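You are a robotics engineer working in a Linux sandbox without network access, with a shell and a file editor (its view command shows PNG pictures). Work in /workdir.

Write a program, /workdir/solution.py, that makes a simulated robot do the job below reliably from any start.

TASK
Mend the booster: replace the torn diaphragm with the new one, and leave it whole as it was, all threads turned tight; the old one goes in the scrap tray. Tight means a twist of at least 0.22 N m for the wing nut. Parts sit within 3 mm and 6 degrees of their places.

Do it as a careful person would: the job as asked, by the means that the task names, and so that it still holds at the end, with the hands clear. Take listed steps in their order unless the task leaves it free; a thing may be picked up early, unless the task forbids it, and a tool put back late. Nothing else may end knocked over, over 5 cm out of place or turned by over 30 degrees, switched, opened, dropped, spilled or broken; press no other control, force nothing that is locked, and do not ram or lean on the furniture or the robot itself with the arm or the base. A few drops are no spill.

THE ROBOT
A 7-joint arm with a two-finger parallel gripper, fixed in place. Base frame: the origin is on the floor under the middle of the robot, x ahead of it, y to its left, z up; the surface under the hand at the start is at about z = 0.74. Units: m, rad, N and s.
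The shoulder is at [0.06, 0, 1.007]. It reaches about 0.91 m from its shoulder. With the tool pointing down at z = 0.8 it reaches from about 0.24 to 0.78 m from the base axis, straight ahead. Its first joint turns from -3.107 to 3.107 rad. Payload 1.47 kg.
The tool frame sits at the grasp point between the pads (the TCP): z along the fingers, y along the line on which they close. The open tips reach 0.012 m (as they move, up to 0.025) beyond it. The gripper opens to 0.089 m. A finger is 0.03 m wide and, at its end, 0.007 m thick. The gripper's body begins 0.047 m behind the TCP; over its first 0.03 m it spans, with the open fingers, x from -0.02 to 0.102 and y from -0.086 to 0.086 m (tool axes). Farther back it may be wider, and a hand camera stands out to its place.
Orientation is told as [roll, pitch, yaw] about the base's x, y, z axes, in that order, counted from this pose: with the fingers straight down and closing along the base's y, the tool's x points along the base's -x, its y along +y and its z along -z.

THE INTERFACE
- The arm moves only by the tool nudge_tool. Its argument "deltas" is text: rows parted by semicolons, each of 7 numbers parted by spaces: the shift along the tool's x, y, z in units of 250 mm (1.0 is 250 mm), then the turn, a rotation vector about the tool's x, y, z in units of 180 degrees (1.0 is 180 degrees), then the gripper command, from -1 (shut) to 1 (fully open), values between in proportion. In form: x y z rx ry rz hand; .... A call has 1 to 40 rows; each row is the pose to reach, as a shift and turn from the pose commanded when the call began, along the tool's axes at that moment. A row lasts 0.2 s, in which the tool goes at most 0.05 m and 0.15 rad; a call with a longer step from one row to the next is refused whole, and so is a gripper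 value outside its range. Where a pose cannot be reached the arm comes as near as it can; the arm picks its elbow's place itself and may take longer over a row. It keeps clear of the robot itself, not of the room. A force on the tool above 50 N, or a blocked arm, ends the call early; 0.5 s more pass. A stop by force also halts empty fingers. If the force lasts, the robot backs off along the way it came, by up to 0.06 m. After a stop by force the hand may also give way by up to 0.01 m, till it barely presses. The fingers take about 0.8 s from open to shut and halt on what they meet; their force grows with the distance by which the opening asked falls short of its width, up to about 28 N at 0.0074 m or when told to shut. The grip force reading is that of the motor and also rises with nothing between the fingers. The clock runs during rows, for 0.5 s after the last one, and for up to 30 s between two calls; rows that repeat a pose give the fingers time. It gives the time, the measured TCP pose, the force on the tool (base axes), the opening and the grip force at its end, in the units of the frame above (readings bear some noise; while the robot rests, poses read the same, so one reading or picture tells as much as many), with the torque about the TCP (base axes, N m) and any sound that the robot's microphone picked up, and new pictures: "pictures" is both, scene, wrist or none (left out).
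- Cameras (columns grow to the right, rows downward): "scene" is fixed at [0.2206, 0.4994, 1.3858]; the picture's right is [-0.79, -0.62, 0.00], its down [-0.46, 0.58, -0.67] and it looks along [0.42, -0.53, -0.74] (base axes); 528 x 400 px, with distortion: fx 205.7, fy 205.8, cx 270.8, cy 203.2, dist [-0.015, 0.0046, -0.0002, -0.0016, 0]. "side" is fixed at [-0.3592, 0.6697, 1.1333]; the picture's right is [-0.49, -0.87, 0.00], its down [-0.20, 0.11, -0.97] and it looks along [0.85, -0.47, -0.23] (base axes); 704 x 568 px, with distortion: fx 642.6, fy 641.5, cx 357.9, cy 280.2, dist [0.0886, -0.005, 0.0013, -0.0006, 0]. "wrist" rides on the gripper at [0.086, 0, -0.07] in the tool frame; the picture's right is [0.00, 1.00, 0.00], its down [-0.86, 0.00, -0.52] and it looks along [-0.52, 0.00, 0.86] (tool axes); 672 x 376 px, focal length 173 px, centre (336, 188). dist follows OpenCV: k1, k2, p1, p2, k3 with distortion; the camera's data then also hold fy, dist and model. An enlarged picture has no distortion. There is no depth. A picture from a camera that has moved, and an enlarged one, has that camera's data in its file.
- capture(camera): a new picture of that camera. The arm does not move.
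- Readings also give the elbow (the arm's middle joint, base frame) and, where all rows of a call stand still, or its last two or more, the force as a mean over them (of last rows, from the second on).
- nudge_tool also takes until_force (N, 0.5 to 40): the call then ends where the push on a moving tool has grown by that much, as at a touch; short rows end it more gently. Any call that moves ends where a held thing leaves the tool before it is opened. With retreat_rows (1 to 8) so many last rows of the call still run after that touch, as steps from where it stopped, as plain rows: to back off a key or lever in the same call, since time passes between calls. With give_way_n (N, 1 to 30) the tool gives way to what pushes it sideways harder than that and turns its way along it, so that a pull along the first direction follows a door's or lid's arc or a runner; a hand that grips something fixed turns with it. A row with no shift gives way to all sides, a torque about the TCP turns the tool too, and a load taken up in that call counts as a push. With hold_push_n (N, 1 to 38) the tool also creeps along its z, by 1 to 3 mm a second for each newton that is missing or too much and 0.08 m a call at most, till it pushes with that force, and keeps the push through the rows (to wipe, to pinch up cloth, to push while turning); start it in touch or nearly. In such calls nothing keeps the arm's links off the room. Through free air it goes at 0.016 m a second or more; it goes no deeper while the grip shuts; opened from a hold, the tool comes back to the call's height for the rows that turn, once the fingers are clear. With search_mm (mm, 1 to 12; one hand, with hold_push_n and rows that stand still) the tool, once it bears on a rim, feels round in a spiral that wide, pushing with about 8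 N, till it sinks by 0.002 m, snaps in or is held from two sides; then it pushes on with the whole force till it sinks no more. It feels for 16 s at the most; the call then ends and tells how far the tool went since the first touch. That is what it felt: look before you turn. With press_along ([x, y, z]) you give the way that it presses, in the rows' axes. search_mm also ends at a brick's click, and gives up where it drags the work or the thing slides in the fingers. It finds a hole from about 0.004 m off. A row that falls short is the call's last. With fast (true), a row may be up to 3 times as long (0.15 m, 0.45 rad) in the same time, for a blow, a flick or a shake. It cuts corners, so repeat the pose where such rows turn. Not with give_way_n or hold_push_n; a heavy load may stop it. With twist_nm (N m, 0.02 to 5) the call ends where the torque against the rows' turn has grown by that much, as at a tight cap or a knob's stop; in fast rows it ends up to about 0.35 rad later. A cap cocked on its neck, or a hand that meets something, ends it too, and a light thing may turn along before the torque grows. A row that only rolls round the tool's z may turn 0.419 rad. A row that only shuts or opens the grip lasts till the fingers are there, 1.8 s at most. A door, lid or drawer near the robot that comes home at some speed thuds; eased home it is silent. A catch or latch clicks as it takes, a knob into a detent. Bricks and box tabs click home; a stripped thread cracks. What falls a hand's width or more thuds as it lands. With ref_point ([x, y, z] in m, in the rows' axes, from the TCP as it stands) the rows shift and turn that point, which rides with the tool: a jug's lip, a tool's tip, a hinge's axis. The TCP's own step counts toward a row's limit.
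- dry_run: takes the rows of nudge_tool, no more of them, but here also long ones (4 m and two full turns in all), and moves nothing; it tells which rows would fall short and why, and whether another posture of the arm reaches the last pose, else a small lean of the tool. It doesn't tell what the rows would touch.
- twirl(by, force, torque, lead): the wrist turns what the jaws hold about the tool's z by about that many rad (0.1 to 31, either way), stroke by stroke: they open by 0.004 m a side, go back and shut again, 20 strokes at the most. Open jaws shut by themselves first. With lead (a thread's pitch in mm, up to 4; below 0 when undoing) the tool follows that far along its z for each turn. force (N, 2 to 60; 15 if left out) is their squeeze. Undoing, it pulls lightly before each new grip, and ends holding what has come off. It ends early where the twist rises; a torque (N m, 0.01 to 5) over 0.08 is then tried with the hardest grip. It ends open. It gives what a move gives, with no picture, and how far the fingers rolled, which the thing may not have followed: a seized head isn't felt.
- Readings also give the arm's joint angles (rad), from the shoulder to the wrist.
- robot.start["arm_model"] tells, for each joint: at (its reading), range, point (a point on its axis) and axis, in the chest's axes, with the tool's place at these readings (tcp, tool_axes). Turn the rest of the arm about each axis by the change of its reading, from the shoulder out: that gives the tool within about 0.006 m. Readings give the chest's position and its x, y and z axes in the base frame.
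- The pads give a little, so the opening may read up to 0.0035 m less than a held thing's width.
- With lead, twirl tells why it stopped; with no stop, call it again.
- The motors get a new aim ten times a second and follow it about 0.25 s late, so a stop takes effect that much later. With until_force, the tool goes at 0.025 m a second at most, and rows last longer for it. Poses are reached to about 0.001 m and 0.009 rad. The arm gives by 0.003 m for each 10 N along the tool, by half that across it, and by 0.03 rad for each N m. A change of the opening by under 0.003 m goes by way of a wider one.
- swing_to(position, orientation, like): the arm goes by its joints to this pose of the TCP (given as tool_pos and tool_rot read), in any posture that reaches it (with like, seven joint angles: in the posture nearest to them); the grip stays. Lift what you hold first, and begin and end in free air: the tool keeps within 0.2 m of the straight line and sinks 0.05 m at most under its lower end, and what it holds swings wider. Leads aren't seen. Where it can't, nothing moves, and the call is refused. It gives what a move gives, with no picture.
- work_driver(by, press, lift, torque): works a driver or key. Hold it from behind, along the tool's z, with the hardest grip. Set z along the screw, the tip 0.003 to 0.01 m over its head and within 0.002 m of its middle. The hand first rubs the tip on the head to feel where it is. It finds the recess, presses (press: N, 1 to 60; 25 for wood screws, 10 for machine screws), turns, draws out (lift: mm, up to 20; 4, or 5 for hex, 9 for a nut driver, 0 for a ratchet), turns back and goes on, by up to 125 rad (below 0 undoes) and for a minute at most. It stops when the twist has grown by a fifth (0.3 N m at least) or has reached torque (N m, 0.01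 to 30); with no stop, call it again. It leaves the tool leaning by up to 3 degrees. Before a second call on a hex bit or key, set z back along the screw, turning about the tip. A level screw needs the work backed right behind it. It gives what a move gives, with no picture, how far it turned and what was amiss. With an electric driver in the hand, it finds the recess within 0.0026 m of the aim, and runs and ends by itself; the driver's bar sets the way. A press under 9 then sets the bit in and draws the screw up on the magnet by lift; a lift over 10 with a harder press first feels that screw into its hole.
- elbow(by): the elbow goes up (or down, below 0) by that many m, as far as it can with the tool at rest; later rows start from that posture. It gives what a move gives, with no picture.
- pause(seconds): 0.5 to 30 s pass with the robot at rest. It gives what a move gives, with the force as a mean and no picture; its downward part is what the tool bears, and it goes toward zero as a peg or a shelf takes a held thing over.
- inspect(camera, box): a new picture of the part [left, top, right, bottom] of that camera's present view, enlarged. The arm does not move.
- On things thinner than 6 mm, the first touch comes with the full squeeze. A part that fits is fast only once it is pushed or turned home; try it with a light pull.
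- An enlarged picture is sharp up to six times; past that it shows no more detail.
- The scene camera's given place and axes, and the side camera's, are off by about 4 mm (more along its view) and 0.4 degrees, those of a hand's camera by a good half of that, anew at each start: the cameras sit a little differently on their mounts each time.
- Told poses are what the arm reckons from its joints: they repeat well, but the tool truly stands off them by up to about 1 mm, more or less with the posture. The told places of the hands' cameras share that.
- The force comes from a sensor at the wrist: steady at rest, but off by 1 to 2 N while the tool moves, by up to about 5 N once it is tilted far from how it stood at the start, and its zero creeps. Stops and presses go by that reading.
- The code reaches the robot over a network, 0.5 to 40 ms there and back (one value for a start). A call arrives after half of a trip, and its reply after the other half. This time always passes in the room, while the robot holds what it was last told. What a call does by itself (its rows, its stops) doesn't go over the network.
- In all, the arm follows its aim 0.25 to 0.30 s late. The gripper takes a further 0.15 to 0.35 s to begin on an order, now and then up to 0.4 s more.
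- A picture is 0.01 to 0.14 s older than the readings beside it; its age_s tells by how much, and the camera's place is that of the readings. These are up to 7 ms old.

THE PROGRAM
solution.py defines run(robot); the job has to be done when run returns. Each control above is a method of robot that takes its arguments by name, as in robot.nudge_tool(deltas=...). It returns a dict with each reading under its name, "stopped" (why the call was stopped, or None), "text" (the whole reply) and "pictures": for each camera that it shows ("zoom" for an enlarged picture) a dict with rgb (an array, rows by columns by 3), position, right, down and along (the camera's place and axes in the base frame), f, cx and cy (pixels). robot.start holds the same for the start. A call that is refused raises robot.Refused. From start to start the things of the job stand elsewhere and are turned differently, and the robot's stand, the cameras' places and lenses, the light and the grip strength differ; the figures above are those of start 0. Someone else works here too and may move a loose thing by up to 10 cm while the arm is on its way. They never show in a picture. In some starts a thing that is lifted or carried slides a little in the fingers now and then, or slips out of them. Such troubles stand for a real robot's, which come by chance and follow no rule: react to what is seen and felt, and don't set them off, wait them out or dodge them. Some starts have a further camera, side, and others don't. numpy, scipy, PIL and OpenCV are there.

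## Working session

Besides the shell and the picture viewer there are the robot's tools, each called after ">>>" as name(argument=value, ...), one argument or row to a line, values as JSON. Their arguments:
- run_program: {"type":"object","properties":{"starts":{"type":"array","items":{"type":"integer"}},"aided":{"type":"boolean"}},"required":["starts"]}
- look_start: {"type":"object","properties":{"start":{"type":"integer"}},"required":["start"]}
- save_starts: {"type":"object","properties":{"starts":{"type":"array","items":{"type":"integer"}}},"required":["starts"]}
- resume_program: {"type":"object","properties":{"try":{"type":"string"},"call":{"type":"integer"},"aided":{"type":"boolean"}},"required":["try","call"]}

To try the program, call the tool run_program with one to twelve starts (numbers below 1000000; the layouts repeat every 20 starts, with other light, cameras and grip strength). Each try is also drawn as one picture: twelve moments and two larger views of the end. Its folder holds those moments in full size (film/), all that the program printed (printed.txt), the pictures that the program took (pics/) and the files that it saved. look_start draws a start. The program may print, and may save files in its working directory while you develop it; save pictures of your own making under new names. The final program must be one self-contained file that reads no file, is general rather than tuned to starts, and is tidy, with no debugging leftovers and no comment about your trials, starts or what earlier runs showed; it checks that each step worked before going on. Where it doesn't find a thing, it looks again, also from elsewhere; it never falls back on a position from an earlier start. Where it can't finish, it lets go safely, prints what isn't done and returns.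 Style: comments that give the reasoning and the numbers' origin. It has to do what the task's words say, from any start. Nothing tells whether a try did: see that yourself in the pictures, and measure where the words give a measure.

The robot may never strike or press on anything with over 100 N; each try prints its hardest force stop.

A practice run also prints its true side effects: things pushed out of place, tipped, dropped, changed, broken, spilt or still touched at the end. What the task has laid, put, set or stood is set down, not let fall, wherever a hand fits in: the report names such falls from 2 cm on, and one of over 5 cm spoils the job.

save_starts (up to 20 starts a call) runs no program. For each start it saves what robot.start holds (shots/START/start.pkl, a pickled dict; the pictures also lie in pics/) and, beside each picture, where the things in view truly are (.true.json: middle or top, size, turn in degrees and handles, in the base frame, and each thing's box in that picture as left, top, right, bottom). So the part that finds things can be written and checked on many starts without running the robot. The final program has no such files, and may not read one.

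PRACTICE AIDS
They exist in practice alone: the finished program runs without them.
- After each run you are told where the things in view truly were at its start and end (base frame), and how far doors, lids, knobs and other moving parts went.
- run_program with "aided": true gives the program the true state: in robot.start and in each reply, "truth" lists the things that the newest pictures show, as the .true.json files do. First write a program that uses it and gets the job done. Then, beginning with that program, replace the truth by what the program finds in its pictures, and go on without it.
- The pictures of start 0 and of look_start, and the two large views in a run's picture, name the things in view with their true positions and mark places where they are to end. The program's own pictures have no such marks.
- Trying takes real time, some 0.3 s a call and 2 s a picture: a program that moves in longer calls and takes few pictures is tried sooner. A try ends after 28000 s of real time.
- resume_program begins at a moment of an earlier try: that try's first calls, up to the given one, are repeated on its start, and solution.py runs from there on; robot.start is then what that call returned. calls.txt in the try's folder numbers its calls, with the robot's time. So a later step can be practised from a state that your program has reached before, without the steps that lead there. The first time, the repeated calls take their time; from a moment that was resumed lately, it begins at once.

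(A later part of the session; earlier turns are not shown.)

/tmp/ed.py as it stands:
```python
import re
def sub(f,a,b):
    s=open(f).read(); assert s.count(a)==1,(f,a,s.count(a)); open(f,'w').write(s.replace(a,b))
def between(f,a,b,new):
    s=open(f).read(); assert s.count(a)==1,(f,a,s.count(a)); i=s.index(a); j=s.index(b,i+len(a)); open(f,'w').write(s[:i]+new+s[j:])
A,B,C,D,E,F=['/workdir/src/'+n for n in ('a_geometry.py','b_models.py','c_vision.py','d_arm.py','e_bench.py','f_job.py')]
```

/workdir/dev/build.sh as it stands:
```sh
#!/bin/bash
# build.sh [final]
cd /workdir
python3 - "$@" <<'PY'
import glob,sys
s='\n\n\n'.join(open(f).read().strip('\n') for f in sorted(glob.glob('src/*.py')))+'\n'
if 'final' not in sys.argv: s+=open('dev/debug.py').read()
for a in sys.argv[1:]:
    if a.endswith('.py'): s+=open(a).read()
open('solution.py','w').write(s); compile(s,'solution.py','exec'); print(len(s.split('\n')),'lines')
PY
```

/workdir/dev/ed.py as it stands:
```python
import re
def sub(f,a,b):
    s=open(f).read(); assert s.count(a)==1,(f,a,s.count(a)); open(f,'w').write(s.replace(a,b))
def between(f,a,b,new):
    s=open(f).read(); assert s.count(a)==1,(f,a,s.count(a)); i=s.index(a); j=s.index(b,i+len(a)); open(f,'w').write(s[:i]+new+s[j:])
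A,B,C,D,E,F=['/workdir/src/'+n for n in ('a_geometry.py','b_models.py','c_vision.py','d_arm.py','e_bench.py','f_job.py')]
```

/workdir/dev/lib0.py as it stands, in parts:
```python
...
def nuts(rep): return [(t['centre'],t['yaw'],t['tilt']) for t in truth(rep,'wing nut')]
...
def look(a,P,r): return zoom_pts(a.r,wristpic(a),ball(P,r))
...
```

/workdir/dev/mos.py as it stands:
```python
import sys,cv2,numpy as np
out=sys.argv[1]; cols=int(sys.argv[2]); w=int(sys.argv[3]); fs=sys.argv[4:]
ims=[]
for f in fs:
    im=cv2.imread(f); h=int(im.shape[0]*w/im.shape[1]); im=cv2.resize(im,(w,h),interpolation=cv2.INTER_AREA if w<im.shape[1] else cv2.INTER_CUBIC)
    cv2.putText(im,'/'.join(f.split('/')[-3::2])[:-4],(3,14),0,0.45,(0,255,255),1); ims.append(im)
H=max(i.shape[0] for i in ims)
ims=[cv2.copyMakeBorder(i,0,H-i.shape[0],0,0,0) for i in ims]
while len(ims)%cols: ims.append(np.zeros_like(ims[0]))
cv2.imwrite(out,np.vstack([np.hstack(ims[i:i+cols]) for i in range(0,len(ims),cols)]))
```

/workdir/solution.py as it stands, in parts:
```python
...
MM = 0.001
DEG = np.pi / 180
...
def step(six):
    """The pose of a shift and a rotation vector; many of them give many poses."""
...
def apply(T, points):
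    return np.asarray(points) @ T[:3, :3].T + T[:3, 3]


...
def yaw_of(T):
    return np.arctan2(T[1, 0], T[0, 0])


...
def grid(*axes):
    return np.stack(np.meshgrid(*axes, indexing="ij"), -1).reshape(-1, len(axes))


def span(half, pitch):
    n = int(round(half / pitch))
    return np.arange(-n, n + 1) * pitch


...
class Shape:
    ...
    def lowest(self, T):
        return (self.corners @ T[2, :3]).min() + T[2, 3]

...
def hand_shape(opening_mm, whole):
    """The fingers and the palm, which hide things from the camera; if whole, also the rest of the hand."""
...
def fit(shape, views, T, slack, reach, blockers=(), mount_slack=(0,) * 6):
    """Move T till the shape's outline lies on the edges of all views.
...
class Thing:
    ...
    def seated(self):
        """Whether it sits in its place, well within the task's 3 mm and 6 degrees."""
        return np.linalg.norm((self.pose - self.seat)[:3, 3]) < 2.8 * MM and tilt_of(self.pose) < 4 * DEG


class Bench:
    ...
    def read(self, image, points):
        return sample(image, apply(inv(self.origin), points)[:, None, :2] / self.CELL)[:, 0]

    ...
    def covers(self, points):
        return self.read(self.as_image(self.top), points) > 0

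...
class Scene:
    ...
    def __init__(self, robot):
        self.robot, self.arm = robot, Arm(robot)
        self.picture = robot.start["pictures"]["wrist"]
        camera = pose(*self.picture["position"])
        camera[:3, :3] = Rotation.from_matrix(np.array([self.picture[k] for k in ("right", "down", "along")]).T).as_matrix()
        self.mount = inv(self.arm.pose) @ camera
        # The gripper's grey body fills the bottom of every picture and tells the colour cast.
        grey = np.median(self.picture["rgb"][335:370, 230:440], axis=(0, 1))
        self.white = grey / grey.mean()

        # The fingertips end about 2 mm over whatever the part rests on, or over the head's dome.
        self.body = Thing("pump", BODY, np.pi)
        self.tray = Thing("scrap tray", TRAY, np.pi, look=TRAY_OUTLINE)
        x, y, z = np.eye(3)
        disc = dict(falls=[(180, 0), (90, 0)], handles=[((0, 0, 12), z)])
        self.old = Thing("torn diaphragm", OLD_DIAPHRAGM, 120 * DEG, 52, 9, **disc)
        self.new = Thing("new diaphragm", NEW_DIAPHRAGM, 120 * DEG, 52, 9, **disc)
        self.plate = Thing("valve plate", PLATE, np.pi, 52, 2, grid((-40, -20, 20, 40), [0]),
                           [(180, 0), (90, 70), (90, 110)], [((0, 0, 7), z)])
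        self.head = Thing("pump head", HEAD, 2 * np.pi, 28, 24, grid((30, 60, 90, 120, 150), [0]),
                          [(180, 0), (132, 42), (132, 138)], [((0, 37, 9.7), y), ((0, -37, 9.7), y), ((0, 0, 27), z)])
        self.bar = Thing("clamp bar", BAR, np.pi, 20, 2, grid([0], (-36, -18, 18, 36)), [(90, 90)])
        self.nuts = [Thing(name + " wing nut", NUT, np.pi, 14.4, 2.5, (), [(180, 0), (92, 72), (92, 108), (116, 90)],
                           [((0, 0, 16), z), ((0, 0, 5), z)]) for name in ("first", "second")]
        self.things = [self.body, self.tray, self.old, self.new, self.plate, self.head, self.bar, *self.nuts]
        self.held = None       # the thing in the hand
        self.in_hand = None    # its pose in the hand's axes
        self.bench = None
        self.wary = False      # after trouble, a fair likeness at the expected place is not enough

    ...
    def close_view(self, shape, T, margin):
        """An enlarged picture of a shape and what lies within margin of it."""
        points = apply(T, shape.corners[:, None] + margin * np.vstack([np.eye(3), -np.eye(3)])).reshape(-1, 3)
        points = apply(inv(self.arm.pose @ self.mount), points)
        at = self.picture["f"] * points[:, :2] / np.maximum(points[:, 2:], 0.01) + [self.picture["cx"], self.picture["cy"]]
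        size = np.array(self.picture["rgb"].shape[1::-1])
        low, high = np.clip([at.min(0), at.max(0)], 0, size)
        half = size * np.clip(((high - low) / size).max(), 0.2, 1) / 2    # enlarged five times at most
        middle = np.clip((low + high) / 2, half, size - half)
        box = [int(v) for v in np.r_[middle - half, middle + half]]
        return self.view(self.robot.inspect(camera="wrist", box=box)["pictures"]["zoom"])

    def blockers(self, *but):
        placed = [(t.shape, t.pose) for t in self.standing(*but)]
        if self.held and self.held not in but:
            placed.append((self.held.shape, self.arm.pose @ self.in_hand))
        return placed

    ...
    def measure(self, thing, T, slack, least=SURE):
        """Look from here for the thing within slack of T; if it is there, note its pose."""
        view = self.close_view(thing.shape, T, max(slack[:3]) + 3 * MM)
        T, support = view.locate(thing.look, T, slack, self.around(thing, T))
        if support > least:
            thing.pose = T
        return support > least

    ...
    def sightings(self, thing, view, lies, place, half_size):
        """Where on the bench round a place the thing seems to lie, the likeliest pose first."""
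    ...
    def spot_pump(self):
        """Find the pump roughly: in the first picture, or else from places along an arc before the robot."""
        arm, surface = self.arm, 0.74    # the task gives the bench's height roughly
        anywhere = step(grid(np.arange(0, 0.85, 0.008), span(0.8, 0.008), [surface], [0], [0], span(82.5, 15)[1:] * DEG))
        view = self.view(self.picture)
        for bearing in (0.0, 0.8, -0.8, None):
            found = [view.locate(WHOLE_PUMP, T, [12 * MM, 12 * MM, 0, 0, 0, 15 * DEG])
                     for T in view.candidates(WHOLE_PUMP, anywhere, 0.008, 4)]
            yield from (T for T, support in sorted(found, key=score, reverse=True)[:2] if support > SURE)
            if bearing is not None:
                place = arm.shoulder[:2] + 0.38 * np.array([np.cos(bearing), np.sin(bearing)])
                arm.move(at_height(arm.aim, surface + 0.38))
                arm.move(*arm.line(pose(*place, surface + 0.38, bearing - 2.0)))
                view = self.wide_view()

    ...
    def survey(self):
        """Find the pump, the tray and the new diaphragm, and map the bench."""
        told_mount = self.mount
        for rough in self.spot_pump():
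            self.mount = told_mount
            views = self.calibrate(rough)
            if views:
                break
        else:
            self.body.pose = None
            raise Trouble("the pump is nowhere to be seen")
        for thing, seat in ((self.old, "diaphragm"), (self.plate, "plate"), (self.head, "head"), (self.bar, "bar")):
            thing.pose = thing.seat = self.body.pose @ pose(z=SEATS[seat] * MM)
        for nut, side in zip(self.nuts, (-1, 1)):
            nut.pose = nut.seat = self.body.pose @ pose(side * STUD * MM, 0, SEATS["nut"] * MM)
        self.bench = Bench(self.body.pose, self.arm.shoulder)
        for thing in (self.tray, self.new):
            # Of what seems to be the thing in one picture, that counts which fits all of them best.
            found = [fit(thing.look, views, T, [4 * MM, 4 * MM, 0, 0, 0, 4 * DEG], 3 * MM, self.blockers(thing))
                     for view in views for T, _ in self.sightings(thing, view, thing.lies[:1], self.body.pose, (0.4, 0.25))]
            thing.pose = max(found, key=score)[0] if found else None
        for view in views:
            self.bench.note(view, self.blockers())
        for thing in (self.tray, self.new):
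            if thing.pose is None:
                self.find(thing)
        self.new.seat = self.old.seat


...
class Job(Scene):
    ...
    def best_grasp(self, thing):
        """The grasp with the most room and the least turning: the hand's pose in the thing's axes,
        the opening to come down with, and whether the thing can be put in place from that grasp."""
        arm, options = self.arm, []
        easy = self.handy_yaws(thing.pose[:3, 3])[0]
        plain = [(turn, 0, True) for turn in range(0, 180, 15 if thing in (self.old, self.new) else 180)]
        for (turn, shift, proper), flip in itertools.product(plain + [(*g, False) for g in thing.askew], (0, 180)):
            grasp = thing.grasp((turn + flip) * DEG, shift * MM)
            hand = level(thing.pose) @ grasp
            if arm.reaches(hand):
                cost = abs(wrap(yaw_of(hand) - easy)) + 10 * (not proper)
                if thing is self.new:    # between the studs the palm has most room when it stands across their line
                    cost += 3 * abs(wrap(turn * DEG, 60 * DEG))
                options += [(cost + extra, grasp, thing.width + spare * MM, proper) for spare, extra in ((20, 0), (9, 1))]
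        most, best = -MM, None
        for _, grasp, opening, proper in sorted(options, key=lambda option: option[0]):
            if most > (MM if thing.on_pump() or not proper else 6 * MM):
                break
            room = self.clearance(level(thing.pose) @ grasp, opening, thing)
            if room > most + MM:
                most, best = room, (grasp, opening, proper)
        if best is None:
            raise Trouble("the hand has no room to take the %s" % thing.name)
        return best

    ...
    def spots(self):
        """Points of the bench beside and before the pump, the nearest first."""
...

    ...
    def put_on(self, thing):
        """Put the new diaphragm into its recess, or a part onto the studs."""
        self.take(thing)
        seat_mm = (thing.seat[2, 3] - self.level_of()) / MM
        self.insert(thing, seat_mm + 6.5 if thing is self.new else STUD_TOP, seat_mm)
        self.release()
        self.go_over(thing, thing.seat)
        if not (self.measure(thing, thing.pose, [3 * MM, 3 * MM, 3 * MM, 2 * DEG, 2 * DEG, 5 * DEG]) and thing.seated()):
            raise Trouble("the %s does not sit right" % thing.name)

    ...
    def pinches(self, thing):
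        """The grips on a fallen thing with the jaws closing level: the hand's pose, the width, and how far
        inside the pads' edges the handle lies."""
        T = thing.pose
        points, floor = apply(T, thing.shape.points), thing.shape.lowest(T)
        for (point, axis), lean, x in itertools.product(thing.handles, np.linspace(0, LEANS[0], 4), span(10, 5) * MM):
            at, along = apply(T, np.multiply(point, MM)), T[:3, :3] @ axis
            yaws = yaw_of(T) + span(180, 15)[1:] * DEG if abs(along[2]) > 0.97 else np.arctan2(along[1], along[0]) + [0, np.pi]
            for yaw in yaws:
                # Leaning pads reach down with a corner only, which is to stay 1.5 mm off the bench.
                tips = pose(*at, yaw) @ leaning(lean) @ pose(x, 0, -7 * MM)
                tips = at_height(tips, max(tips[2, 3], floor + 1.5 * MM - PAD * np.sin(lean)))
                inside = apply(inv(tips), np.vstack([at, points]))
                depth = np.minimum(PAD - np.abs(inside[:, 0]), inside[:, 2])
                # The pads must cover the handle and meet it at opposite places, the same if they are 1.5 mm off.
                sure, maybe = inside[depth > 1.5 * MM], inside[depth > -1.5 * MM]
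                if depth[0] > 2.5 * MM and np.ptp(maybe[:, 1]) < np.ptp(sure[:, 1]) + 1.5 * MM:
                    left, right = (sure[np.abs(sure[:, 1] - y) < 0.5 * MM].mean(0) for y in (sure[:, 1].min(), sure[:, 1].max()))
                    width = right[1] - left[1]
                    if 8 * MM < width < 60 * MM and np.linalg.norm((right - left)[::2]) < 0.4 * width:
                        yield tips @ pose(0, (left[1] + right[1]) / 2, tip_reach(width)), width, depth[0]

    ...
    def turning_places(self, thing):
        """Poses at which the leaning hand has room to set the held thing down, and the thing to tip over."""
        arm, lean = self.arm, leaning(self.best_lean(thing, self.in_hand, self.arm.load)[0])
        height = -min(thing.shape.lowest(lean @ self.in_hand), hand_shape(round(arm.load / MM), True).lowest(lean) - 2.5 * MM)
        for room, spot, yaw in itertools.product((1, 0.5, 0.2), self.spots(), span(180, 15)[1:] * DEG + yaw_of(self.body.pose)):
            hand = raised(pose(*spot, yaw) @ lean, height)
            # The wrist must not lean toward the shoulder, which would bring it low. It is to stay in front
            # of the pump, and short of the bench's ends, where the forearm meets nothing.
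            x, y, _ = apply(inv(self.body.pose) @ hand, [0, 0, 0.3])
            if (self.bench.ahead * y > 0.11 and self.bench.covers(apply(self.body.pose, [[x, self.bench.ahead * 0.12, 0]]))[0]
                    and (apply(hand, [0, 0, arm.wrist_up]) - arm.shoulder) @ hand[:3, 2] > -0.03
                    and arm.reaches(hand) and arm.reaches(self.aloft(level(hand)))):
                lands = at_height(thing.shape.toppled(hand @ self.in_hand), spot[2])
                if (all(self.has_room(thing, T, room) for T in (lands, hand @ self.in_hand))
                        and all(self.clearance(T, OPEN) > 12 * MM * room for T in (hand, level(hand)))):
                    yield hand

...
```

```bash
cd /workdir; cat > /tmp/e1.py <<'EOF'
exec(open('/workdir/dev/ed.py').read())
s=open(A).read()
open(A,'w').write('''"""Mend the booster: replace its torn diaphragm with the new one.

The pump is a stack on two studs: diaphragm, valve plate, head, clamp bar and two wing nuts.
The robot takes the stack apart, sets the parts on bare places of the bench, lays the torn
diaphragm in the tray, builds the stack up again with the new one, and tightens the nuts.

Things are found with the hand camera alone, by fitting the outlines of simple solids to its
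pictures. Each part is looked at before it is gripped, again in the fingers before it is put
down, and once more afterwards. Every last approach is made on guard, by force. A step that
fails raises Trouble; the hand then lets go safely and the step starts anew with a fresh look.
"""

'''+s)
sub(E,'''        camera[:3, :3] = Rotation.from_matrix(np.array([self.picture[k] for k in ("right", "down", "along")]).T).as_matrix()
''','''        axes = np.array([self.picture[k] for k in ("right", "down", "along")]).T
        camera[:3, :3] = Rotation.from_matrix(axes).as_matrix()
''')
sub(E,'''        at = self.picture["f"] * points[:, :2] / np.maximum(points[:, 2:], 0.01) + [self.picture["cx"], self.picture["cy"]]
''','''        at = self.picture["f"] * points[:, :2] / np.maximum(points[:, 2:], 0.01)
        at += [self.picture["cx"], self.picture["cy"]]
''')
sub(E,'''        anywhere = step(grid(np.arange(0, 0.85, 0.008), span(0.8, 0.008), [surface], [0], [0], span(82.5, 15)[1:] * DEG))
''','''        yaws = span(82.5, 15)[1:] * DEG
        anywhere = step(grid(np.arange(0, 0.85, 0.008), span(0.8, 0.008), [surface], [0], [0], yaws))
''')
sub(E,'''            found = [fit(thing.look, views, T, [4 * MM, 4 * MM, 0, 0, 0, 4 * DEG], 3 * MM, self.blockers(thing))
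                     for view in views for T, _ in self.sightings(thing, view, thing.lies[:1], self.body.pose, (0.4, 0.25))]
''','''            sighted = [T for view in views
                       for T, _ in self.sightings(thing, view, thing.lies[:1], self.body.pose, (0.4, 0.25))]
            found = [fit(thing.look, views, T, [4 * MM, 4 * MM, 0, 0, 0, 4 * DEG], 3 * MM, self.blockers(thing))
                     for T in sighted]
''')
sub(F,'''                options += [(cost + extra, grasp, thing.width + spare * MM, proper) for spare, extra in ((20, 0), (9, 1))]
''','''                options += [(cost, grasp, thing.width + 20 * MM, proper), (cost + 1, grasp, thing.width + 9 * MM, proper)]
''')
sub(F,'''                options += [(cost, grasp, thing.width + 20 * MM, proper), (cost + 1, grasp, thing.width + 9 * MM, proper)]
''','''                options += [(cost, grasp, thing.width + 20 * MM, proper),
                            (cost + 1, grasp, thing.width + 9 * MM, proper)]
''')
sub(F,'''        if not (self.measure(thing, thing.pose, [3 * MM, 3 * MM, 3 * MM, 2 * DEG, 2 * DEG, 5 * DEG]) and thing.seated()):
''','''        if not (self.measure(thing, thing.pose, [3 * MM] * 3 + [2 * DEG, 2 * DEG, 5 * DEG]) and thing.seated()):
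''')
sub(F,'''            yaws = yaw_of(T) + span(180, 15)[1:] * DEG if abs(along[2]) > 0.97 else np.arctan2(along[1], along[0]) + [0, np.pi]
            for yaw in yaws:
''','''            yaws = np.arctan2(along[1], along[0]) + [0, np.pi]
            for yaw in yaw_of(T) + span(180, 15)[1:] * DEG if abs(along[2]) > 0.97 else yaws:
''')
sub(F,'''                    left, right = (sure[np.abs(sure[:, 1] - y) < 0.5 * MM].mean(0) for y in (sure[:, 1].min(), sure[:, 1].max()))
''','''                    ys = sure[:, 1]
                    left, right = (sure[np.abs(ys - y) < 0.5 * MM].mean(0) for y in (ys.min(), ys.max()))
''')
sub(F,'''        height = -min(thing.shape.lowest(lean @ self.in_hand), hand_shape(round(arm.load / MM), True).lowest(lean) - 2.5 * MM)
        for room, spot, yaw in itertools.product((1, 0.5, 0.2), self.spots(), span(180, 15)[1:] * DEG + yaw_of(self.body.pose)):
''','''        fingers = hand_shape(round(arm.load / MM), True)
        height = -min(thing.shape.lowest(lean @ self.in_hand), fingers.lowest(lean) - 2.5 * MM)
        yaws = yaw_of(self.body.pose) + span(180, 15)[1:] * DEG
        for room, spot, yaw in itertools.product((1, 0.5, 0.2), self.spots(), yaws):
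''')
sub(F,'''            if (self.bench.ahead * y > 0.11 and self.bench.covers(apply(self.body.pose, [[x, self.bench.ahead * 0.12, 0]]))[0]
''','''            below = apply(self.body.pose, [[x, self.bench.ahead * 0.12, 0]])
            if (self.bench.ahead * y > 0.11 and self.bench.covers(below)[0]
''')
EOF
python3 /tmp/e1.py; awk 'length>120{print FILENAME": "FNR": "length}' src/*.py; dev/build.sh final; python3 -m pyflakes solution.py 2>&1 | head
```

```text
1746 lines
python3.13: No module named pyflakes
```

>>> run_program(
  starts=[58,59,60,61,62,63,64,65,66,67,68,69],
  aided=false,
)

```text
start 58: the program ran to its end; ended at 987 s after 515 calls; force stops 0; side effects: none; picture: runs/027_start58/film.png
truly, at the start (base frame, m): diaphragm middle [0.54, 0.318, 0.749], turned -77.0 degrees; valve plate middle [0.435, 0.364, 0.837], turned -45.0 degrees; pump head middle [0.435, 0.364, 0.86], turned -45.0 degrees; clamp bar middle [0.435, 0.364, 0.881], turned -45.0 degrees; wing nut middle [0.409, 0.39, 0.897], turned -45.0 degrees; wing nut middle [0.46, 0.339, 0.897], turned -45.0 degrees; torn diaphragm middle [0.435, 0.364, 0.821], turned -45.0 degrees; scrap top [0.612, 0.202, 0.744], turned -45.0 degrees; scrap tray middle [0.612, 0.202, 0.752], turned -45.0 degrees
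truly, at the end (base frame, m): diaphragm middle [0.435, 0.364, 0.821], turned 75.0 degrees; valve plate middle [0.435, 0.364, 0.837], turned -45.0 degrees; pump head middle [0.435, 0.364, 0.86], turned -45.0 degrees; clamp bar middle [0.434, 0.364, 0.881], turned -45.0 degrees; wing nut middle [0.409, 0.39, 0.897], turned 62.0 degrees; wing nut middle [0.46, 0.339, 0.897], turned 90.0 degrees; torn diaphragm middle [0.611, 0.202, 0.753], turned -90.0 degrees; scrap top [0.612, 0.202, 0.744], turned -45.0 degrees; scrap tray middle [0.612, 0.202, 0.752], turned -45.0 degrees
The booster is mended.

start 59: the program ran to its end; ended at 992 s after 531 calls; force stops 0; side effects: none; picture: runs/027_start59/film.png
truly, at the start (base frame, m): diaphragm middle [0.332, 0.4, 0.749], turned 12.0 degrees; valve plate middle [0.506, 0.364, 0.837], turned -45.0 degrees; pump head middle [0.506, 0.364, 0.86], turned -45.0 degrees; clamp bar middle [0.506, 0.364, 0.881], turned -45.0 degrees; wing nut middle [0.48, 0.39, 0.897], turned -45.0 degrees; wing nut middle [0.531, 0.339, 0.897], turned -45.0 degrees; torn diaphragm middle [0.506, 0.364, 0.821], turned -45.0 degrees; scrap top [0.598, 0.277, 0.744], turned 52.0 degrees
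truly, at the end (base frame, m): diaphragm middle [0.506, 0.364, 0.821], turned -165.0 degrees; valve plate middle [0.506, 0.364, 0.837], turned -45.0 degrees; pump head middle [0.505, 0.364, 0.86], turned -45.0 degrees; clamp bar middle [0.505, 0.364, 0.881], turned -45.0 degrees; wing nut middle [0.48, 0.39, 0.897], turned 59.0 degrees; wing nut middle [0.531, 0.339, 0.897], turned 75.0 degrees; torn diaphragm middle [0.597, 0.278, 0.753], turned -39.0 degrees; scrap top [0.598, 0.277, 0.744], turned 52.0 degrees; scrap tray middle [0.598, 0.277, 0.752], turned 52.0 degrees
The booster is mended.

start 60: the program ran to its end; ended at 996 s after 536 calls; force stops 0; side effects: none; picture: runs/027_start60/film.png
truly, at the start (base frame, m): diaphragm middle [0.189, 0.36, 0.749], turned 89.0 degrees; valve plate middle [0.364, 0.364, 0.837], turned -45.0 degrees; pump head middle [0.364, 0.364, 0.86], turned -45.0 degrees; clamp bar middle [0.364, 0.364, 0.881], turned -45.0 degrees; wing nut middle [0.339, 0.39, 0.897], turned -45.0 degrees; wing nut middle [0.39, 0.339, 0.897], turned -45.0 degrees; torn diaphragm middle [0.364, 0.364, 0.821], turned -45.0 degrees; scrap top [0.541, 0.202, 0.744], turned -45.0 degrees
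truly, at the end (base frame, m): diaphragm middle [0.364, 0.364, 0.821], turned 75.0 degrees; valve plate middle [0.364, 0.365, 0.837], turned -45.0 degrees; pump head middle [0.365, 0.365, 0.86], turned -45.0 degrees; clamp bar middle [0.364, 0.364, 0.881], turned -45.0 degrees; wing nut middle [0.339, 0.39, 0.897], turned 64.0 degrees; wing nut middle [0.39, 0.339, 0.897], turned 93.0 degrees; torn diaphragm middle [0.542, 0.202, 0.753], turned 88.0 degrees; scrap top [0.541, 0.202, 0.744], turned -45.0 degrees; scrap tray middle [0.541, 0.202, 0.752], turned -45.0 degrees
The booster is mended.

start 61: the program ran to its end; ended at 984 s after 540 calls; force stops 0; side effects: none; picture: runs/027_start61/film.png
truly, at the start (base frame, m): diaphragm middle [0.472, 0.302, 0.749], turned -118.0 degrees; valve plate middle [0.435, 0.435, 0.837], turned -45.0 degrees; pump head middle [0.435, 0.435, 0.86], turned -45.0 degrees; clamp bar middle [0.435, 0.435, 0.881], turned -45.0 degrees; wing nut middle [0.409, 0.46, 0.897], turned -45.0 degrees; wing nut middle [0.46, 0.41, 0.897], turned -45.0 degrees; torn diaphragm middle [0.435, 0.435, 0.821], turned -45.0 degrees; scrap top [0.612, 0.272, 0.744], turned -45.0 degrees; scrap tray middle [0.612, 0.272, 0.752], turned -45.0 degrees
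truly, at the end (base frame, m): diaphragm middle [0.435, 0.435, 0.821], turned 75.0 degrees; valve plate middle [0.435, 0.435, 0.837], turned -45.0 degrees; pump head middle [0.435, 0.435, 0.86], turned -45.0 degrees; clamp bar middle [0.435, 0.435, 0.881], turned -45.0 degrees; wing nut middle [0.409, 0.46, 0.897], turned 64.0 degrees; wing nut middle [0.46, 0.41, 0.897], turned 85.0 degrees; torn diaphragm middle [0.611, 0.273, 0.753], turned 133.0 degrees; scrap top [0.612, 0.272, 0.744], turned -45.0 degrees; scrap tray middle [0.612, 0.272, 0.752], turned -45.0 degrees
Could not put the torn diaphragm in the tray: the part slipped out of the fingers
The booster is mended.

start 62: the program ran to its end; ended at 1024 s after 550 calls; force stops 0; side effects: none; picture: runs/027_start62/film.png
truly, at the start (base frame, m): diaphragm middle [0.174, 0.466, 0.749], turned 103.0 degrees; valve plate middle [0.399, 0.4, 0.837], turned -45.0 degrees; pump head middle [0.399, 0.4, 0.86], turned -45.0 degrees; clamp bar middle [0.399, 0.4, 0.881], turned -45.0 degrees; wing nut middle [0.374, 0.425, 0.897], turned -45.0 degrees; wing nut middle [0.425, 0.374, 0.897], turned -45.0 degrees; torn diaphragm middle [0.399, 0.4, 0.821], turned -45.0 degrees; scrap top [0.576, 0.237, 0.744], turned -45.0 degrees; scrap tray middle [0.576, 0.237, 0.752], turned -45.0 degrees
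truly, at the end (base frame, m): diaphragm middle [0.399, 0.399, 0.821], turned 75.0 degrees; valve plate middle [0.399, 0.4, 0.837], turned -45.0 degrees; pump head middle [0.4, 0.399, 0.86], turned -45.0 degrees; clamp bar middle [0.399, 0.4, 0.881], turned -45.0 degrees; wing nut middle [0.374, 0.425, 0.897], turned 68.0 degrees; wing nut middle [0.425, 0.374, 0.897], turned 83.0 degrees; torn diaphragm middle [0.576, 0.236, 0.753], turned 90.0 degrees; scrap top [0.576, 0.237, 0.744], turned -45.0 degrees; scrap tray middle [0.576, 0.237, 0.752], turned -45.0 degrees; leaflet middle [0.514, 0.621, 0.873], turned -38.0 degrees
Could not put on the pump head: the part slipped out of the fingers
The booster is mended.

start 63: the program ran to its end; ended at 1021 s after 559 calls; force stops 0; side effects: none; picture: runs/027_start63/film.png
truly, at the start (base frame, m): diaphragm middle [0.43, -0.088, 0.749], turned 148.0 degrees; valve plate middle [0.565, -0.1, 0.837], turned -90.0 degrees; pump head middle [0.565, -0.1, 0.86], turned -90.0 degrees; clamp bar middle [0.565, -0.1, 0.881], turned -90.0 degrees; wing nut middle [0.565, -0.064, 0.897], turned -90.0 degrees; wing nut middle [0.565, -0.136, 0.897], turned -90.0 degrees; torn diaphragm middle [0.565, -0.1, 0.821], turned -90.0 degrees; scrap top [0.575, -0.34, 0.744], turned -90.0 degrees
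truly, at the end (base frame, m): diaphragm middle [0.565, -0.1, 0.821], turned 150.0 degrees; valve plate middle [0.566, -0.1, 0.837], turned -90.0 degrees; pump head middle [0.565, -0.1, 0.86], turned -90.0 degrees; clamp bar middle [0.565, -0.1, 0.881], turned -90.0 degrees; wing nut middle [0.565, -0.064, 0.897], turned 4.0 degrees; wing nut middle [0.565, -0.136, 0.897], turned 21.0 degrees; torn diaphragm middle [0.576, -0.34, 0.753], turned -46.0 degrees; scrap top [0.575, -0.34, 0.744], turned -90.0 degrees; scrap tray middle [0.575, -0.34, 0.752], turned -90.0 degrees
Could not put on the clamp bar: the part slipped out of the fingers
The booster is mended.

start 64: the program ran to its end; ended at 1014 s after 543 calls; force stops 0; side effects: none; picture: runs/027_start64/film.png
truly, at the start (base frame, m): diaphragm middle [0.506, -0.147, 0.749], turned 69.0 degrees; valve plate middle [0.615, -0.1, 0.837], turned -90.0 degrees; pump head middle [0.615, -0.1, 0.86], turned -90.0 degrees; clamp bar middle [0.615, -0.1, 0.881], turned -90.0 degrees; wing nut middle [0.615, -0.064, 0.897], turned -90.0 degrees; wing nut middle [0.615, -0.136, 0.897], turned -90.0 degrees; torn diaphragm middle [0.615, -0.1, 0.821], turned -90.0 degrees; scrap top [0.625, -0.34, 0.744], turned -90.0 degrees; leaflet middle [0.846, -0.053, 0.873], turned -99.0 degrees
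truly, at the end (base frame, m): diaphragm middle [0.616, -0.101, 0.821], turned -90.0 degrees; valve plate middle [0.616, -0.1, 0.837], turned -90.0 degrees; pump head middle [0.615, -0.1, 0.86], turned -90.0 degrees; clamp bar middle [0.615, -0.1, 0.881], turned -90.0 degrees; wing nut middle [0.615, -0.064, 0.897], turned 3.0 degrees; wing nut middle [0.615, -0.136, 0.897], turned 26.0 degrees; torn diaphragm middle [0.625, -0.34, 0.753], turned -135.0 degrees; scrap top [0.625, -0.34, 0.744], turned -90.0 degrees; scrap tray middle [0.625, -0.34, 0.752], turned -90.0 degrees; leaflet middle [0.846, -0.053, 0.873], turned -99.0 degrees
The booster is mended.

start 65: the program ran to its end; ended at 2055 s after 664 calls; force stops 0; side effects: none; picture: runs/027_start65/film.png
truly, at the start (base frame, m): diaphragm middle [0.323, 0.216, 0.749], turned -42.0 degrees; valve plate middle [0.435, 0.294, 0.837], turned -45.0 degrees; pump head middle [0.435, 0.294, 0.86], turned -45.0 degrees; clamp bar middle [0.435, 0.294, 0.881], turned -45.0 degrees; wing nut middle [0.409, 0.319, 0.897], turned -45.0 degrees; wing nut middle [0.46, 0.268, 0.897], turned -45.0 degrees; torn diaphragm middle [0.435, 0.294, 0.821], turned -45.0 degrees; scrap top [0.612, 0.131, 0.744], turned -45.0 degrees
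truly, at the end (base frame, m): diaphragm middle [0.323, 0.216, 0.749], turned -42.0 degrees; valve plate middle [0.435, 0.294, 0.837], turned -45.0 degrees; pump head middle [0.435, 0.294, 0.86], turned -45.0 degrees; clamp bar middle [0.191, 0.39, 0.75], turned 94.0 degrees; wing nut middle [0.406, 0.18, 0.751], turned -46.0 degrees; wing nut middle [0.357, 0.383, 0.751], turned 120.0 degrees; torn diaphragm middle [0.435, 0.294, 0.821], turned -45.0 degrees; scrap top [0.612, 0.131, 0.744], turned -45.0 degrees
Could not take off the clamp bar: the part slipped out of the fingers
Could not take off the clamp bar: the hand gets no proper grip on the clamp bar
Could not take off the clamp bar: the hand has no room to tip the clamp bar over
Could not take off the clamp bar: the hand gets no proper grip on the clamp bar
Could not take off the clamp bar: the hand gets no proper grip on the clamp bar
Not done: take off the clamp bar; take off the pump head; take off the valve plate; put the torn diaphragm in the tray; put on the new diaphragm; put on the valve plate; put on the pump head; put on the clamp bar; screw on the first wing nut; screw on the second wing nut; tighten the first wing nut; tighten the second wing nut; tighten the first wing nut; stand clear

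start 66: the program ran to its end; ended at 966 s after 520 calls; force stops 0; side effects: none; picture: runs/027_start66/film.png
truly, at the start (base frame, m): diaphragm middle [0.36, 0.49, 0.749], turned 108.0 degrees; valve plate middle [0.435, 0.294, 0.837], turned -45.0 degrees; pump head middle [0.435, 0.294, 0.86], turned -45.0 degrees; clamp bar middle [0.435, 0.294, 0.881], turned -45.0 degrees; wing nut middle [0.409, 0.319, 0.897], turned -45.0 degrees; wing nut middle [0.46, 0.268, 0.897], turned -45.0 degrees; torn diaphragm middle [0.435, 0.294, 0.821], turned -45.0 degrees; scrap top [0.612, 0.131, 0.744], turned -45.0 degrees
truly, at the end (base frame, m): diaphragm middle [0.434, 0.294, 0.821], turned -45.0 degrees; valve plate middle [0.435, 0.293, 0.837], turned -45.0 degrees; pump head middle [0.435, 0.293, 0.86], turned -45.0 degrees; clamp bar middle [0.434, 0.293, 0.881], turned -45.0 degrees; wing nut middle [0.409, 0.319, 0.897], turned 51.0 degrees; wing nut middle [0.46, 0.268, 0.897], turned 82.0 degrees; torn diaphragm middle [0.612, 0.131, 0.753], turned -90.0 degrees; scrap top [0.612, 0.131, 0.744], turned -45.0 degrees; scrap tray middle [0.612, 0.131, 0.752], turned -45.0 degrees
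The booster is mended.

start 67: the program ran to its end; ended at 992 s after 532 calls; force stops 0; side effects: none; picture: runs/027_start67/film.png
truly, at the start (base frame, m): diaphragm middle [0.439, 0.258, 0.749], turned -125.0 degrees; valve plate middle [0.364, 0.364, 0.837], turned -45.0 degrees; pump head middle [0.364, 0.364, 0.86], turned -45.0 degrees; clamp bar middle [0.364, 0.364, 0.881], turned -45.0 degrees; wing nut middle [0.339, 0.39, 0.897], turned -45.0 degrees; wing nut middle [0.39, 0.339, 0.897], turned -45.0 degrees; torn diaphragm middle [0.364, 0.364, 0.821], turned -45.0 degrees; scrap top [0.541, 0.202, 0.744], turned -45.0 degrees
truly, at the end (base frame, m): diaphragm middle [0.365, 0.364, 0.821], turned 75.0 degrees; valve plate middle [0.364, 0.365, 0.837], turned -45.0 degrees; pump head middle [0.365, 0.365, 0.86], turned -45.0 degrees; clamp bar middle [0.364, 0.364, 0.881], turned -45.0 degrees; wing nut middle [0.339, 0.39, 0.897], turned 56.0 degrees; wing nut middle [0.39, 0.339, 0.897], turned 101.0 degrees; torn diaphragm middle [0.541, 0.203, 0.753], turned 88.0 degrees; scrap top [0.541, 0.202, 0.744], turned -45.0 degrees; scrap tray middle [0.541, 0.202, 0.752], turned -45.0 degrees; leaflet middle [0.597, 0.409, 0.873], turned -43.0 degrees
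The booster is mended.

start 68: the program ran to its end; ended at 1012 s after 552 calls; force stops 0; side effects: none; picture: runs/027_start68/film.png
truly, at the start (base frame, m): diaphragm middle [0.452, 0.228, 0.749], turned -46.0 degrees; valve plate middle [0.541, 0.329, 0.837], turned -45.0 degrees; pump head middle [0.541, 0.329, 0.86], turned -45.0 degrees; clamp bar middle [0.541, 0.329, 0.881], turned -45.0 degrees; wing nut middle [0.515, 0.354, 0.897], turned -45.0 degrees; wing nut middle [0.566, 0.303, 0.897], turned -45.0 degrees; torn diaphragm middle [0.541, 0.329, 0.821], turned -45.0 degrees; scrap top [0.718, 0.166, 0.744], turned -45.0 degrees
truly, at the end (base frame, m): diaphragm middle [0.541, 0.329, 0.821], turned 75.0 degrees; valve plate middle [0.541, 0.33, 0.837], turned -45.0 degrees; pump head middle [0.541, 0.329, 0.86], turned -45.0 degrees; clamp bar middle [0.54, 0.329, 0.881], turned -45.0 degrees; wing nut middle [0.515, 0.354, 0.897], turned 52.0 degrees; wing nut middle [0.566, 0.303, 0.897], turned 69.0 degrees; torn diaphragm middle [0.717, 0.166, 0.753], turned 0.0 degrees; scrap top [0.718, 0.166, 0.744], turned -45.0 degrees; scrap tray middle [0.718, 0.166, 0.752], turned -45.0 degrees
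Could not put on the new diaphragm: the part slipped out of the fingers
The booster is mended.

start 69: the program ran to its end; ended at 997 s after 535 calls; force stops 0; side effects: none; picture: runs/027_start69/film.png
truly, at the start (base frame, m): diaphragm middle [0.346, 0.274, 0.749], turned 4.0 degrees; valve plate middle [0.435, 0.364, 0.837], turned -45.0 degrees; pump head middle [0.435, 0.364, 0.86], turned -45.0 degrees; clamp bar middle [0.435, 0.364, 0.881], turned -45.0 degrees; wing nut middle [0.409, 0.39, 0.897], turned -45.0 degrees; wing nut middle [0.46, 0.339, 0.897], turned -45.0 degrees; torn diaphragm middle [0.435, 0.364, 0.821], turned -45.0 degrees; scrap top [0.612, 0.202, 0.744], turned -45.0 degrees
truly, at the end (base frame, m): diaphragm middle [0.435, 0.365, 0.821], turned -165.0 degrees; valve plate middle [0.435, 0.364, 0.837], turned -45.0 degrees; pump head middle [0.435, 0.365, 0.86], turned -45.0 degrees; clamp bar middle [0.435, 0.364, 0.881], turned -45.0 degrees; wing nut middle [0.409, 0.39, 0.897], turned 59.0 degrees; wing nut middle [0.46, 0.339, 0.897], turned 86.0 degrees; torn diaphragm middle [0.613, 0.202, 0.753], turned 0.0 degrees; scrap top [0.612, 0.202, 0.744], turned -45.0 degrees; scrap tray middle [0.612, 0.202, 0.752], turned -45.0 degrees
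The booster is mended.
```

View /workdir/runs/027_start65/film.png

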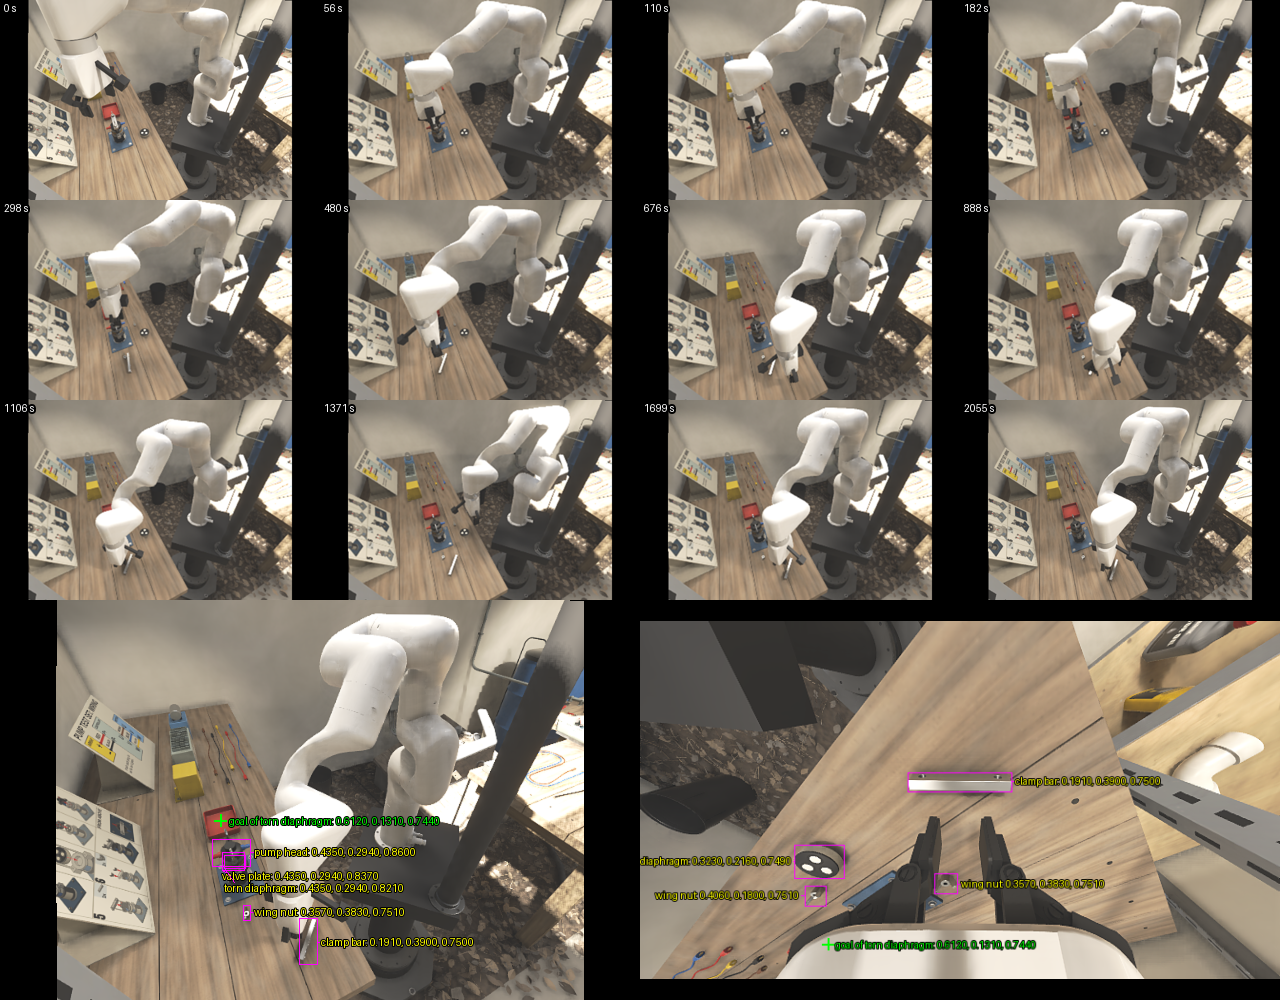

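```bash
cd /workdir; ls runs/027_start65 runs/027_start65/pics | head -100; cat runs/027_start65/printed.txt; sed -n 150,330p runs/027_start65/calls.txt | cut -c1-150
```

```text
runs/027_start65:
calls.txt
film
film.png
pics
printed.txt
solution.py

runs/027_start65/pics:
000_scene.json
000_scene.png
000_side.json
000_side.png
000_wrist.json
000_wrist.png
003_zoom.json
003_zoom.png
004_wrist.json
004_wrist.png
006_zoom.json
006_zoom.png
007_wrist.json
007_wrist.png
010_zoom.json
010_zoom.png
012_zoom.json
012_zoom.png
013_wrist.json
013_wrist.png
021_zoom.json
021_zoom.png
025_zoom.json
025_zoom.png
076_zoom.json
076_zoom.png
085_zoom.json
085_zoom.png
087_zoom.json
087_zoom.png
092_zoom.json
092_zoom.png
135_zoom.json
135_zoom.png
143_zoom.json
143_zoom.png
144_wrist.json
144_wrist.png
148_zoom.json
148_zoom.png
152_zoom.json
152_zoom.png
161_wrist.json
161_wrist.png
164_zoom.json
164_zoom.png
165_zoom.json
165_zoom.png
168_zoom.json
168_zoom.png
170_zoom.json
170_zoom.png
173_zoom.json
173_zoom.png
175_zoom.json
175_zoom.png
178_zoom.json
178_zoom.png
180_zoom.json
180_zoom.png
183_zoom.json
183_zoom.png
185_zoom.json
185_zoom.png
187_zoom.json
187_zoom.png
195_zoom.json
195_zoom.png
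198_zoom.json
198_zoom.png
205_zoom.json
205_zoom.png
208_zoom.json
208_zoom.png
215_zoom.json
215_zoom.png
218_zoom.json
218_zoom.png
220_zoom.json
220_zoom.png
222_zoom.json
222_zoom.png
224_zoom.json
224_zoom.png
227_zoom.json
227_zoom.png
229_zoom.json
229_zoom.png
231_zoom.json
231_zoom.png
234_zoom.json
Could not take off the clamp bar: the part slipped out of the fingers
Could not take off the clamp bar: the hand gets no proper grip on the clamp bar
Could not take off the clamp bar: the hand has no room to tip the clamp bar over
Could not take off the clamp bar: the hand gets no proper grip on the clamp bar
Could not take off the clamp bar: the hand gets no proper grip on the clamp bar
Not done: take off the clamp bar; take off the pump head; take off the valve plate; put the torn diaphragm in the tray; put on the new diaphragm; put on the valve plate; put on the pump head; put on the clamp bar; screw on the first wing nut; screw on the second wing nut; tighten the first wing nut; tighten the second wing nut; tighten the first wing nut; stand clear
150 384.4 s nudge_tool
151 384.5 s inspect
152 391.6 s nudge_tool
153 397.4 s nudge_tool
154 399.9 s nudge_tool
155 401.3 s nudge_tool
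156 406.1 s nudge_tool
157 407.4 s nudge_tool
158 407.5 s inspect
159 419.2 s nudge_tool
160 419.3 s inspect
161 426.6 s nudge_tool
162 431.2 s nudge_tool
163 433.7 s nudge_tool
164 435.1 s nudge_tool
165 439.9 s nudge_tool
166 441.2 s nudge_tool
167 441.3 s inspect
168 445.0 s nudge_tool
169 445.1 s inspect
170 451.9 s nudge_tool
171 456.9 s nudge_tool
172 459.4 s nudge_tool
173 461.0 s nudge_tool
174 465.8 s nudge_tool
175 467.2 s nudge_tool
176 467.2 s inspect
177 479.6 s nudge_tool
178 479.7 s inspect
179 487.1 s nudge_tool
180 487.1 s inspect
181 491.0 s nudge_tool
182 491.0 s inspect
183 502.1 s nudge_tool
184 502.1 s inspect
185 509.1 s nudge_tool
186 509.1 s inspect
187 519.8 s nudge_tool
188 519.8 s inspect
189 527.5 s nudge_tool
190 527.6 s inspect
191 538.9 s nudge_tool
192 538.9 s inspect
193 547.7 s nudge_tool
194 547.7 s inspect
195 551.7 s nudge_tool
196 551.7 s inspect
197 560.6 s nudge_tool
198 561.9 s nudge_tool
199 568.3 s nudge_tool
200 570.9 s nudge_tool
201 572.4 s nudge_tool
202 575.6 s nudge_tool
203 575.6 s inspect
204 587.5 s nudge_tool
205 587.5 s inspect
206 596.1 s nudge_tool
207 597.5 s nudge_tool
208 603.5 s nudge_tool
209 606.0 s nudge_tool
210 607.4 s nudge_tool
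211 610.6 s nudge_tool
212 610.6 s inspect
213 620.5 s nudge_tool
214 620.6 s inspect
215 627.8 s nudge_tool
216 627.8 s inspect
217 631.5 s nudge_tool
218 631.6 s inspect
219 641.7 s nudge_tool
220 641.7 s inspect
221 648.7 s nudge_tool
222 648.7 s inspect
223 658.6 s nudge_tool
224 658.6 s inspect
225 665.5 s nudge_tool
226 665.5 s inspect
227 676.3 s nudge_tool
228 676.3 s inspect
229 684.6 s nudge_tool
230 684.6 s inspect
231 694.5 s nudge_tool
232 694.6 s inspect
233 701.4 s nudge_tool
234 701.5 s inspect
235 712.3 s nudge_tool
236 712.3 s inspect
237 718.9 s nudge_tool
238 718.9 s inspect
239 722.7 s nudge_tool
240 722.7 s inspect
241 732.4 s nudge_tool
242 732.4 s inspect
243 739.9 s nudge_tool
244 739.9 s inspect
245 743.6 s nudge_tool
246 743.6 s inspect
247 750.5 s nudge_tool
248 753.7 s nudge_tool
249 756.3 s nudge_tool
250 757.6 s nudge_tool
251 759.4 s nudge_tool
252 760.4 s nudge_tool
253 760.4 s capture
254 765.3 s nudge_tool
255 766.7 s nudge_tool
256 766.7 s inspect
257 777.1 s nudge_tool
258 777.1 s inspect
259 783.7 s nudge_tool
260 783.7 s inspect
261 787.6 s nudge_tool
262 787.6 s inspect
263 798.4 s nudge_tool
264 798.4 s inspect
265 805.9 s nudge_tool
266 805.9 s inspect
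267 816.6 s nudge_tool
268 816.6 s inspect
269 823.7 s nudge_tool
270 823.7 s inspect
271 834.0 s nudge_tool
272 834.0 s inspect
273 841.4 s nudge_tool
274 841.4 s inspect
275 845.1 s nudge_tool
276 845.1 s inspect
277 853.6 s nudge_tool
278 855.0 s nudge_tool
279 860.9 s nudge_tool
280 863.5 s nudge_tool
281 864.8 s nudge_tool
282 868.0 s nudge_tool
283 868.1 s inspect
284 878.0 s nudge_tool
285 878.1 s inspect
286 884.4 s nudge_tool
287 884.4 s inspect
288 888.2 s nudge_tool
289 888.3 s inspect
290 898.3 s nudge_tool
291 898.3 s inspect
292 905.0 s nudge_tool
293 905.0 s inspect
294 914.6 s nudge_tool
295 914.6 s inspect
296 921.2 s nudge_tool
297 921.3 s inspect
298 930.9 s nudge_tool
299 930.9 s inspect
300 938.2 s nudge_tool
301 938.2 s inspect
302 948.1 s nudge_tool
303 948.1 s inspect
304 954.6 s nudge_tool
305 954.7 s inspect
306 964.7 s nudge_tool
307 964.7 s inspect
308 971.3 s nudge_tool
309 971.3 s inspect
310 975.1 s nudge_tool
311 975.1 s inspect
312 985.0 s nudge_tool
313 985.0 s inspect
314 992.2 s nudge_tool
315 992.3 s inspect
316 995.9 s nudge_tool
317 995.9 s inspect
318 1002.7 s nudge_tool
319 1005.9 s nudge_tool
320 1008.4 s nudge_tool
321 1009.8 s nudge_tool
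322 1014.6 s nudge_tool
323 1015.9 s nudge_tool
324 1016.0 s inspect
325 1025.4 s nudge_tool
326 1025.5 s inspect
327 1032.1 s nudge_tool
328 1032.1 s inspect
329 1035.9 s nudge_tool
330 1036.0 s inspect
```

```bash
cd /workdir; sed -n 105,150p runs/027_start65/calls.txt | tr '\n' ';'; ls runs/027_start65/pics/*.png | wc -l; cd runs/027_start65/pics; python3 /workdir/dev/mos.py /workdir/v/a.png 4 480 148_zoom.png 152_zoom.png 161_wrist.png 164_zoom.png 165_zoom.png 168_zoom.png 170_zoom.png 173_zoom.png 175_zoom.png 178_zoom.png 180_zoom.png 183_zoom.png 185_zoom.png 187_zoom.png 195_zoom.png 198_zoom.png 205_zoom.png 208_zoom.png 215_zoom.png 218_zoom.png; cat /workdir/dev/mid.py /workdir/dev/resume.py
```

```text
105 260.8 s nudge_tool;106 260.8 s inspect;107 264.8 s nudge_tool;108 266.4 s nudge_tool;109 269.9 s nudge_tool;110 271.5 s nudge_tool;111 273.3 s nudge_tool;112 276.5 s nudge_tool;113 276.5 s inspect;114 276.8 s capture;115 281.8 s nudge_tool;116 283.1 s nudge_tool;117 283.1 s inspect;118 285.2 s nudge_tool;119 286.2 s nudge_tool;120 287.1 s nudge_tool;121 287.1 s inspect;122 288.7 s nudge_tool;123 290.3 s nudge_tool;124 292.2 s nudge_tool;125 294.0 s nudge_tool;126 296.5 s nudge_tool;127 298.3 s nudge_tool;128 299.2 s nudge_tool;129 299.3 s capture;130 304.3 s nudge_tool;131 305.6 s nudge_tool;132 305.7 s inspect;133 305.9 s inspect;134 316.5 s nudge_tool;135 316.5 s inspect;136 323.7 s nudge_tool;137 323.7 s inspect;138 334.6 s nudge_tool;139 334.6 s inspect;140 342.1 s nudge_tool;141 342.2 s inspect;142 355.0 s nudge_tool;143 355.0 s inspect;144 369.2 s nudge_tool;145 369.3 s inspect;146 376.6 s nudge_tool;147 376.7 s inspect;148 380.6 s nudge_tool;149 380.6 s inspect;150 384.4 s nudge_tool;233

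# resume just after the new diaphragm has slipped; stop after that step
_ji4 = Job.__init__
def _ji5(self, robot):
    _ji4(self, robot); a = self.arm; a.note(robot.r.start); a.aim = a.pose; a.grip = 0; a.load = None
    self.held = self.new; self.in_hand = pose(z=-0.031)
Job.__init__ = _ji5
_steps3 = Job.steps
def _st3(self):
    n, f = _steps3(self)[0]; once = []
    def g():
        if not once: once.append(1); raise Trouble('slipped')
        f()
    return [(n, g)]
Job.steps = _st3
# resume.py RUN STEP [extra.py...] : build a solution.py that goes on from that step
import sys,pickle,base64,glob,subprocess
run=sorted(glob.glob('/workdir/runs/%s*'%sys.argv[1]),key=len)[0]; i=int(sys.argv[2])
raw=open('%s/state%02d.pkl'%(run,i),'rb').read(); st=pickle.loads(raw)
open('/tmp/resume_part.py','w').write('''
import base64
_R = pickle.loads(base64.b64decode(%r))
_S.update(first=%d, calls=_R['calls'], n=_R['n'], start=dict(_R['start'], pictures={'wrist': dict(_R['picture'], rgb=np.full((376, 672, 3), 100, 'u1'))}))
_ji2 = Job.__init__
def _ji3(self, robot):
    _ji2(self, robot); self.__dict__.update(_R['job']); self.arm.__dict__.update(_R['arm'])
    for t, d in zip(self.things, _R['things']):
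        t.__dict__.update({k: v for k, v in d.items() if k in ('pose', 'seat')})
    if _R['bench']:
        self.bench = Bench(self.body.pose, self.arm.shoulder); self.bench.__dict__.update({k: v.astype(getattr(self.bench, k).dtype) for k, v in _R['bench'].items()})
        self.bench.top = cv2.morphologyEx(np.pad(self.bench.as_image(self.bench.bare), 14), cv2.MORPH_CLOSE, np.ones((27, 27)))[14:-14, 14:-14].ravel() > 0
Job.__init__ = _ji3
'''%(base64.b64encode(raw),i))
subprocess.run(['/workdir/dev/build.sh','/tmp/resume_part.py']+sys.argv[3:]); print('resume',run.split('/')[-1],'call',st['calls'])
```

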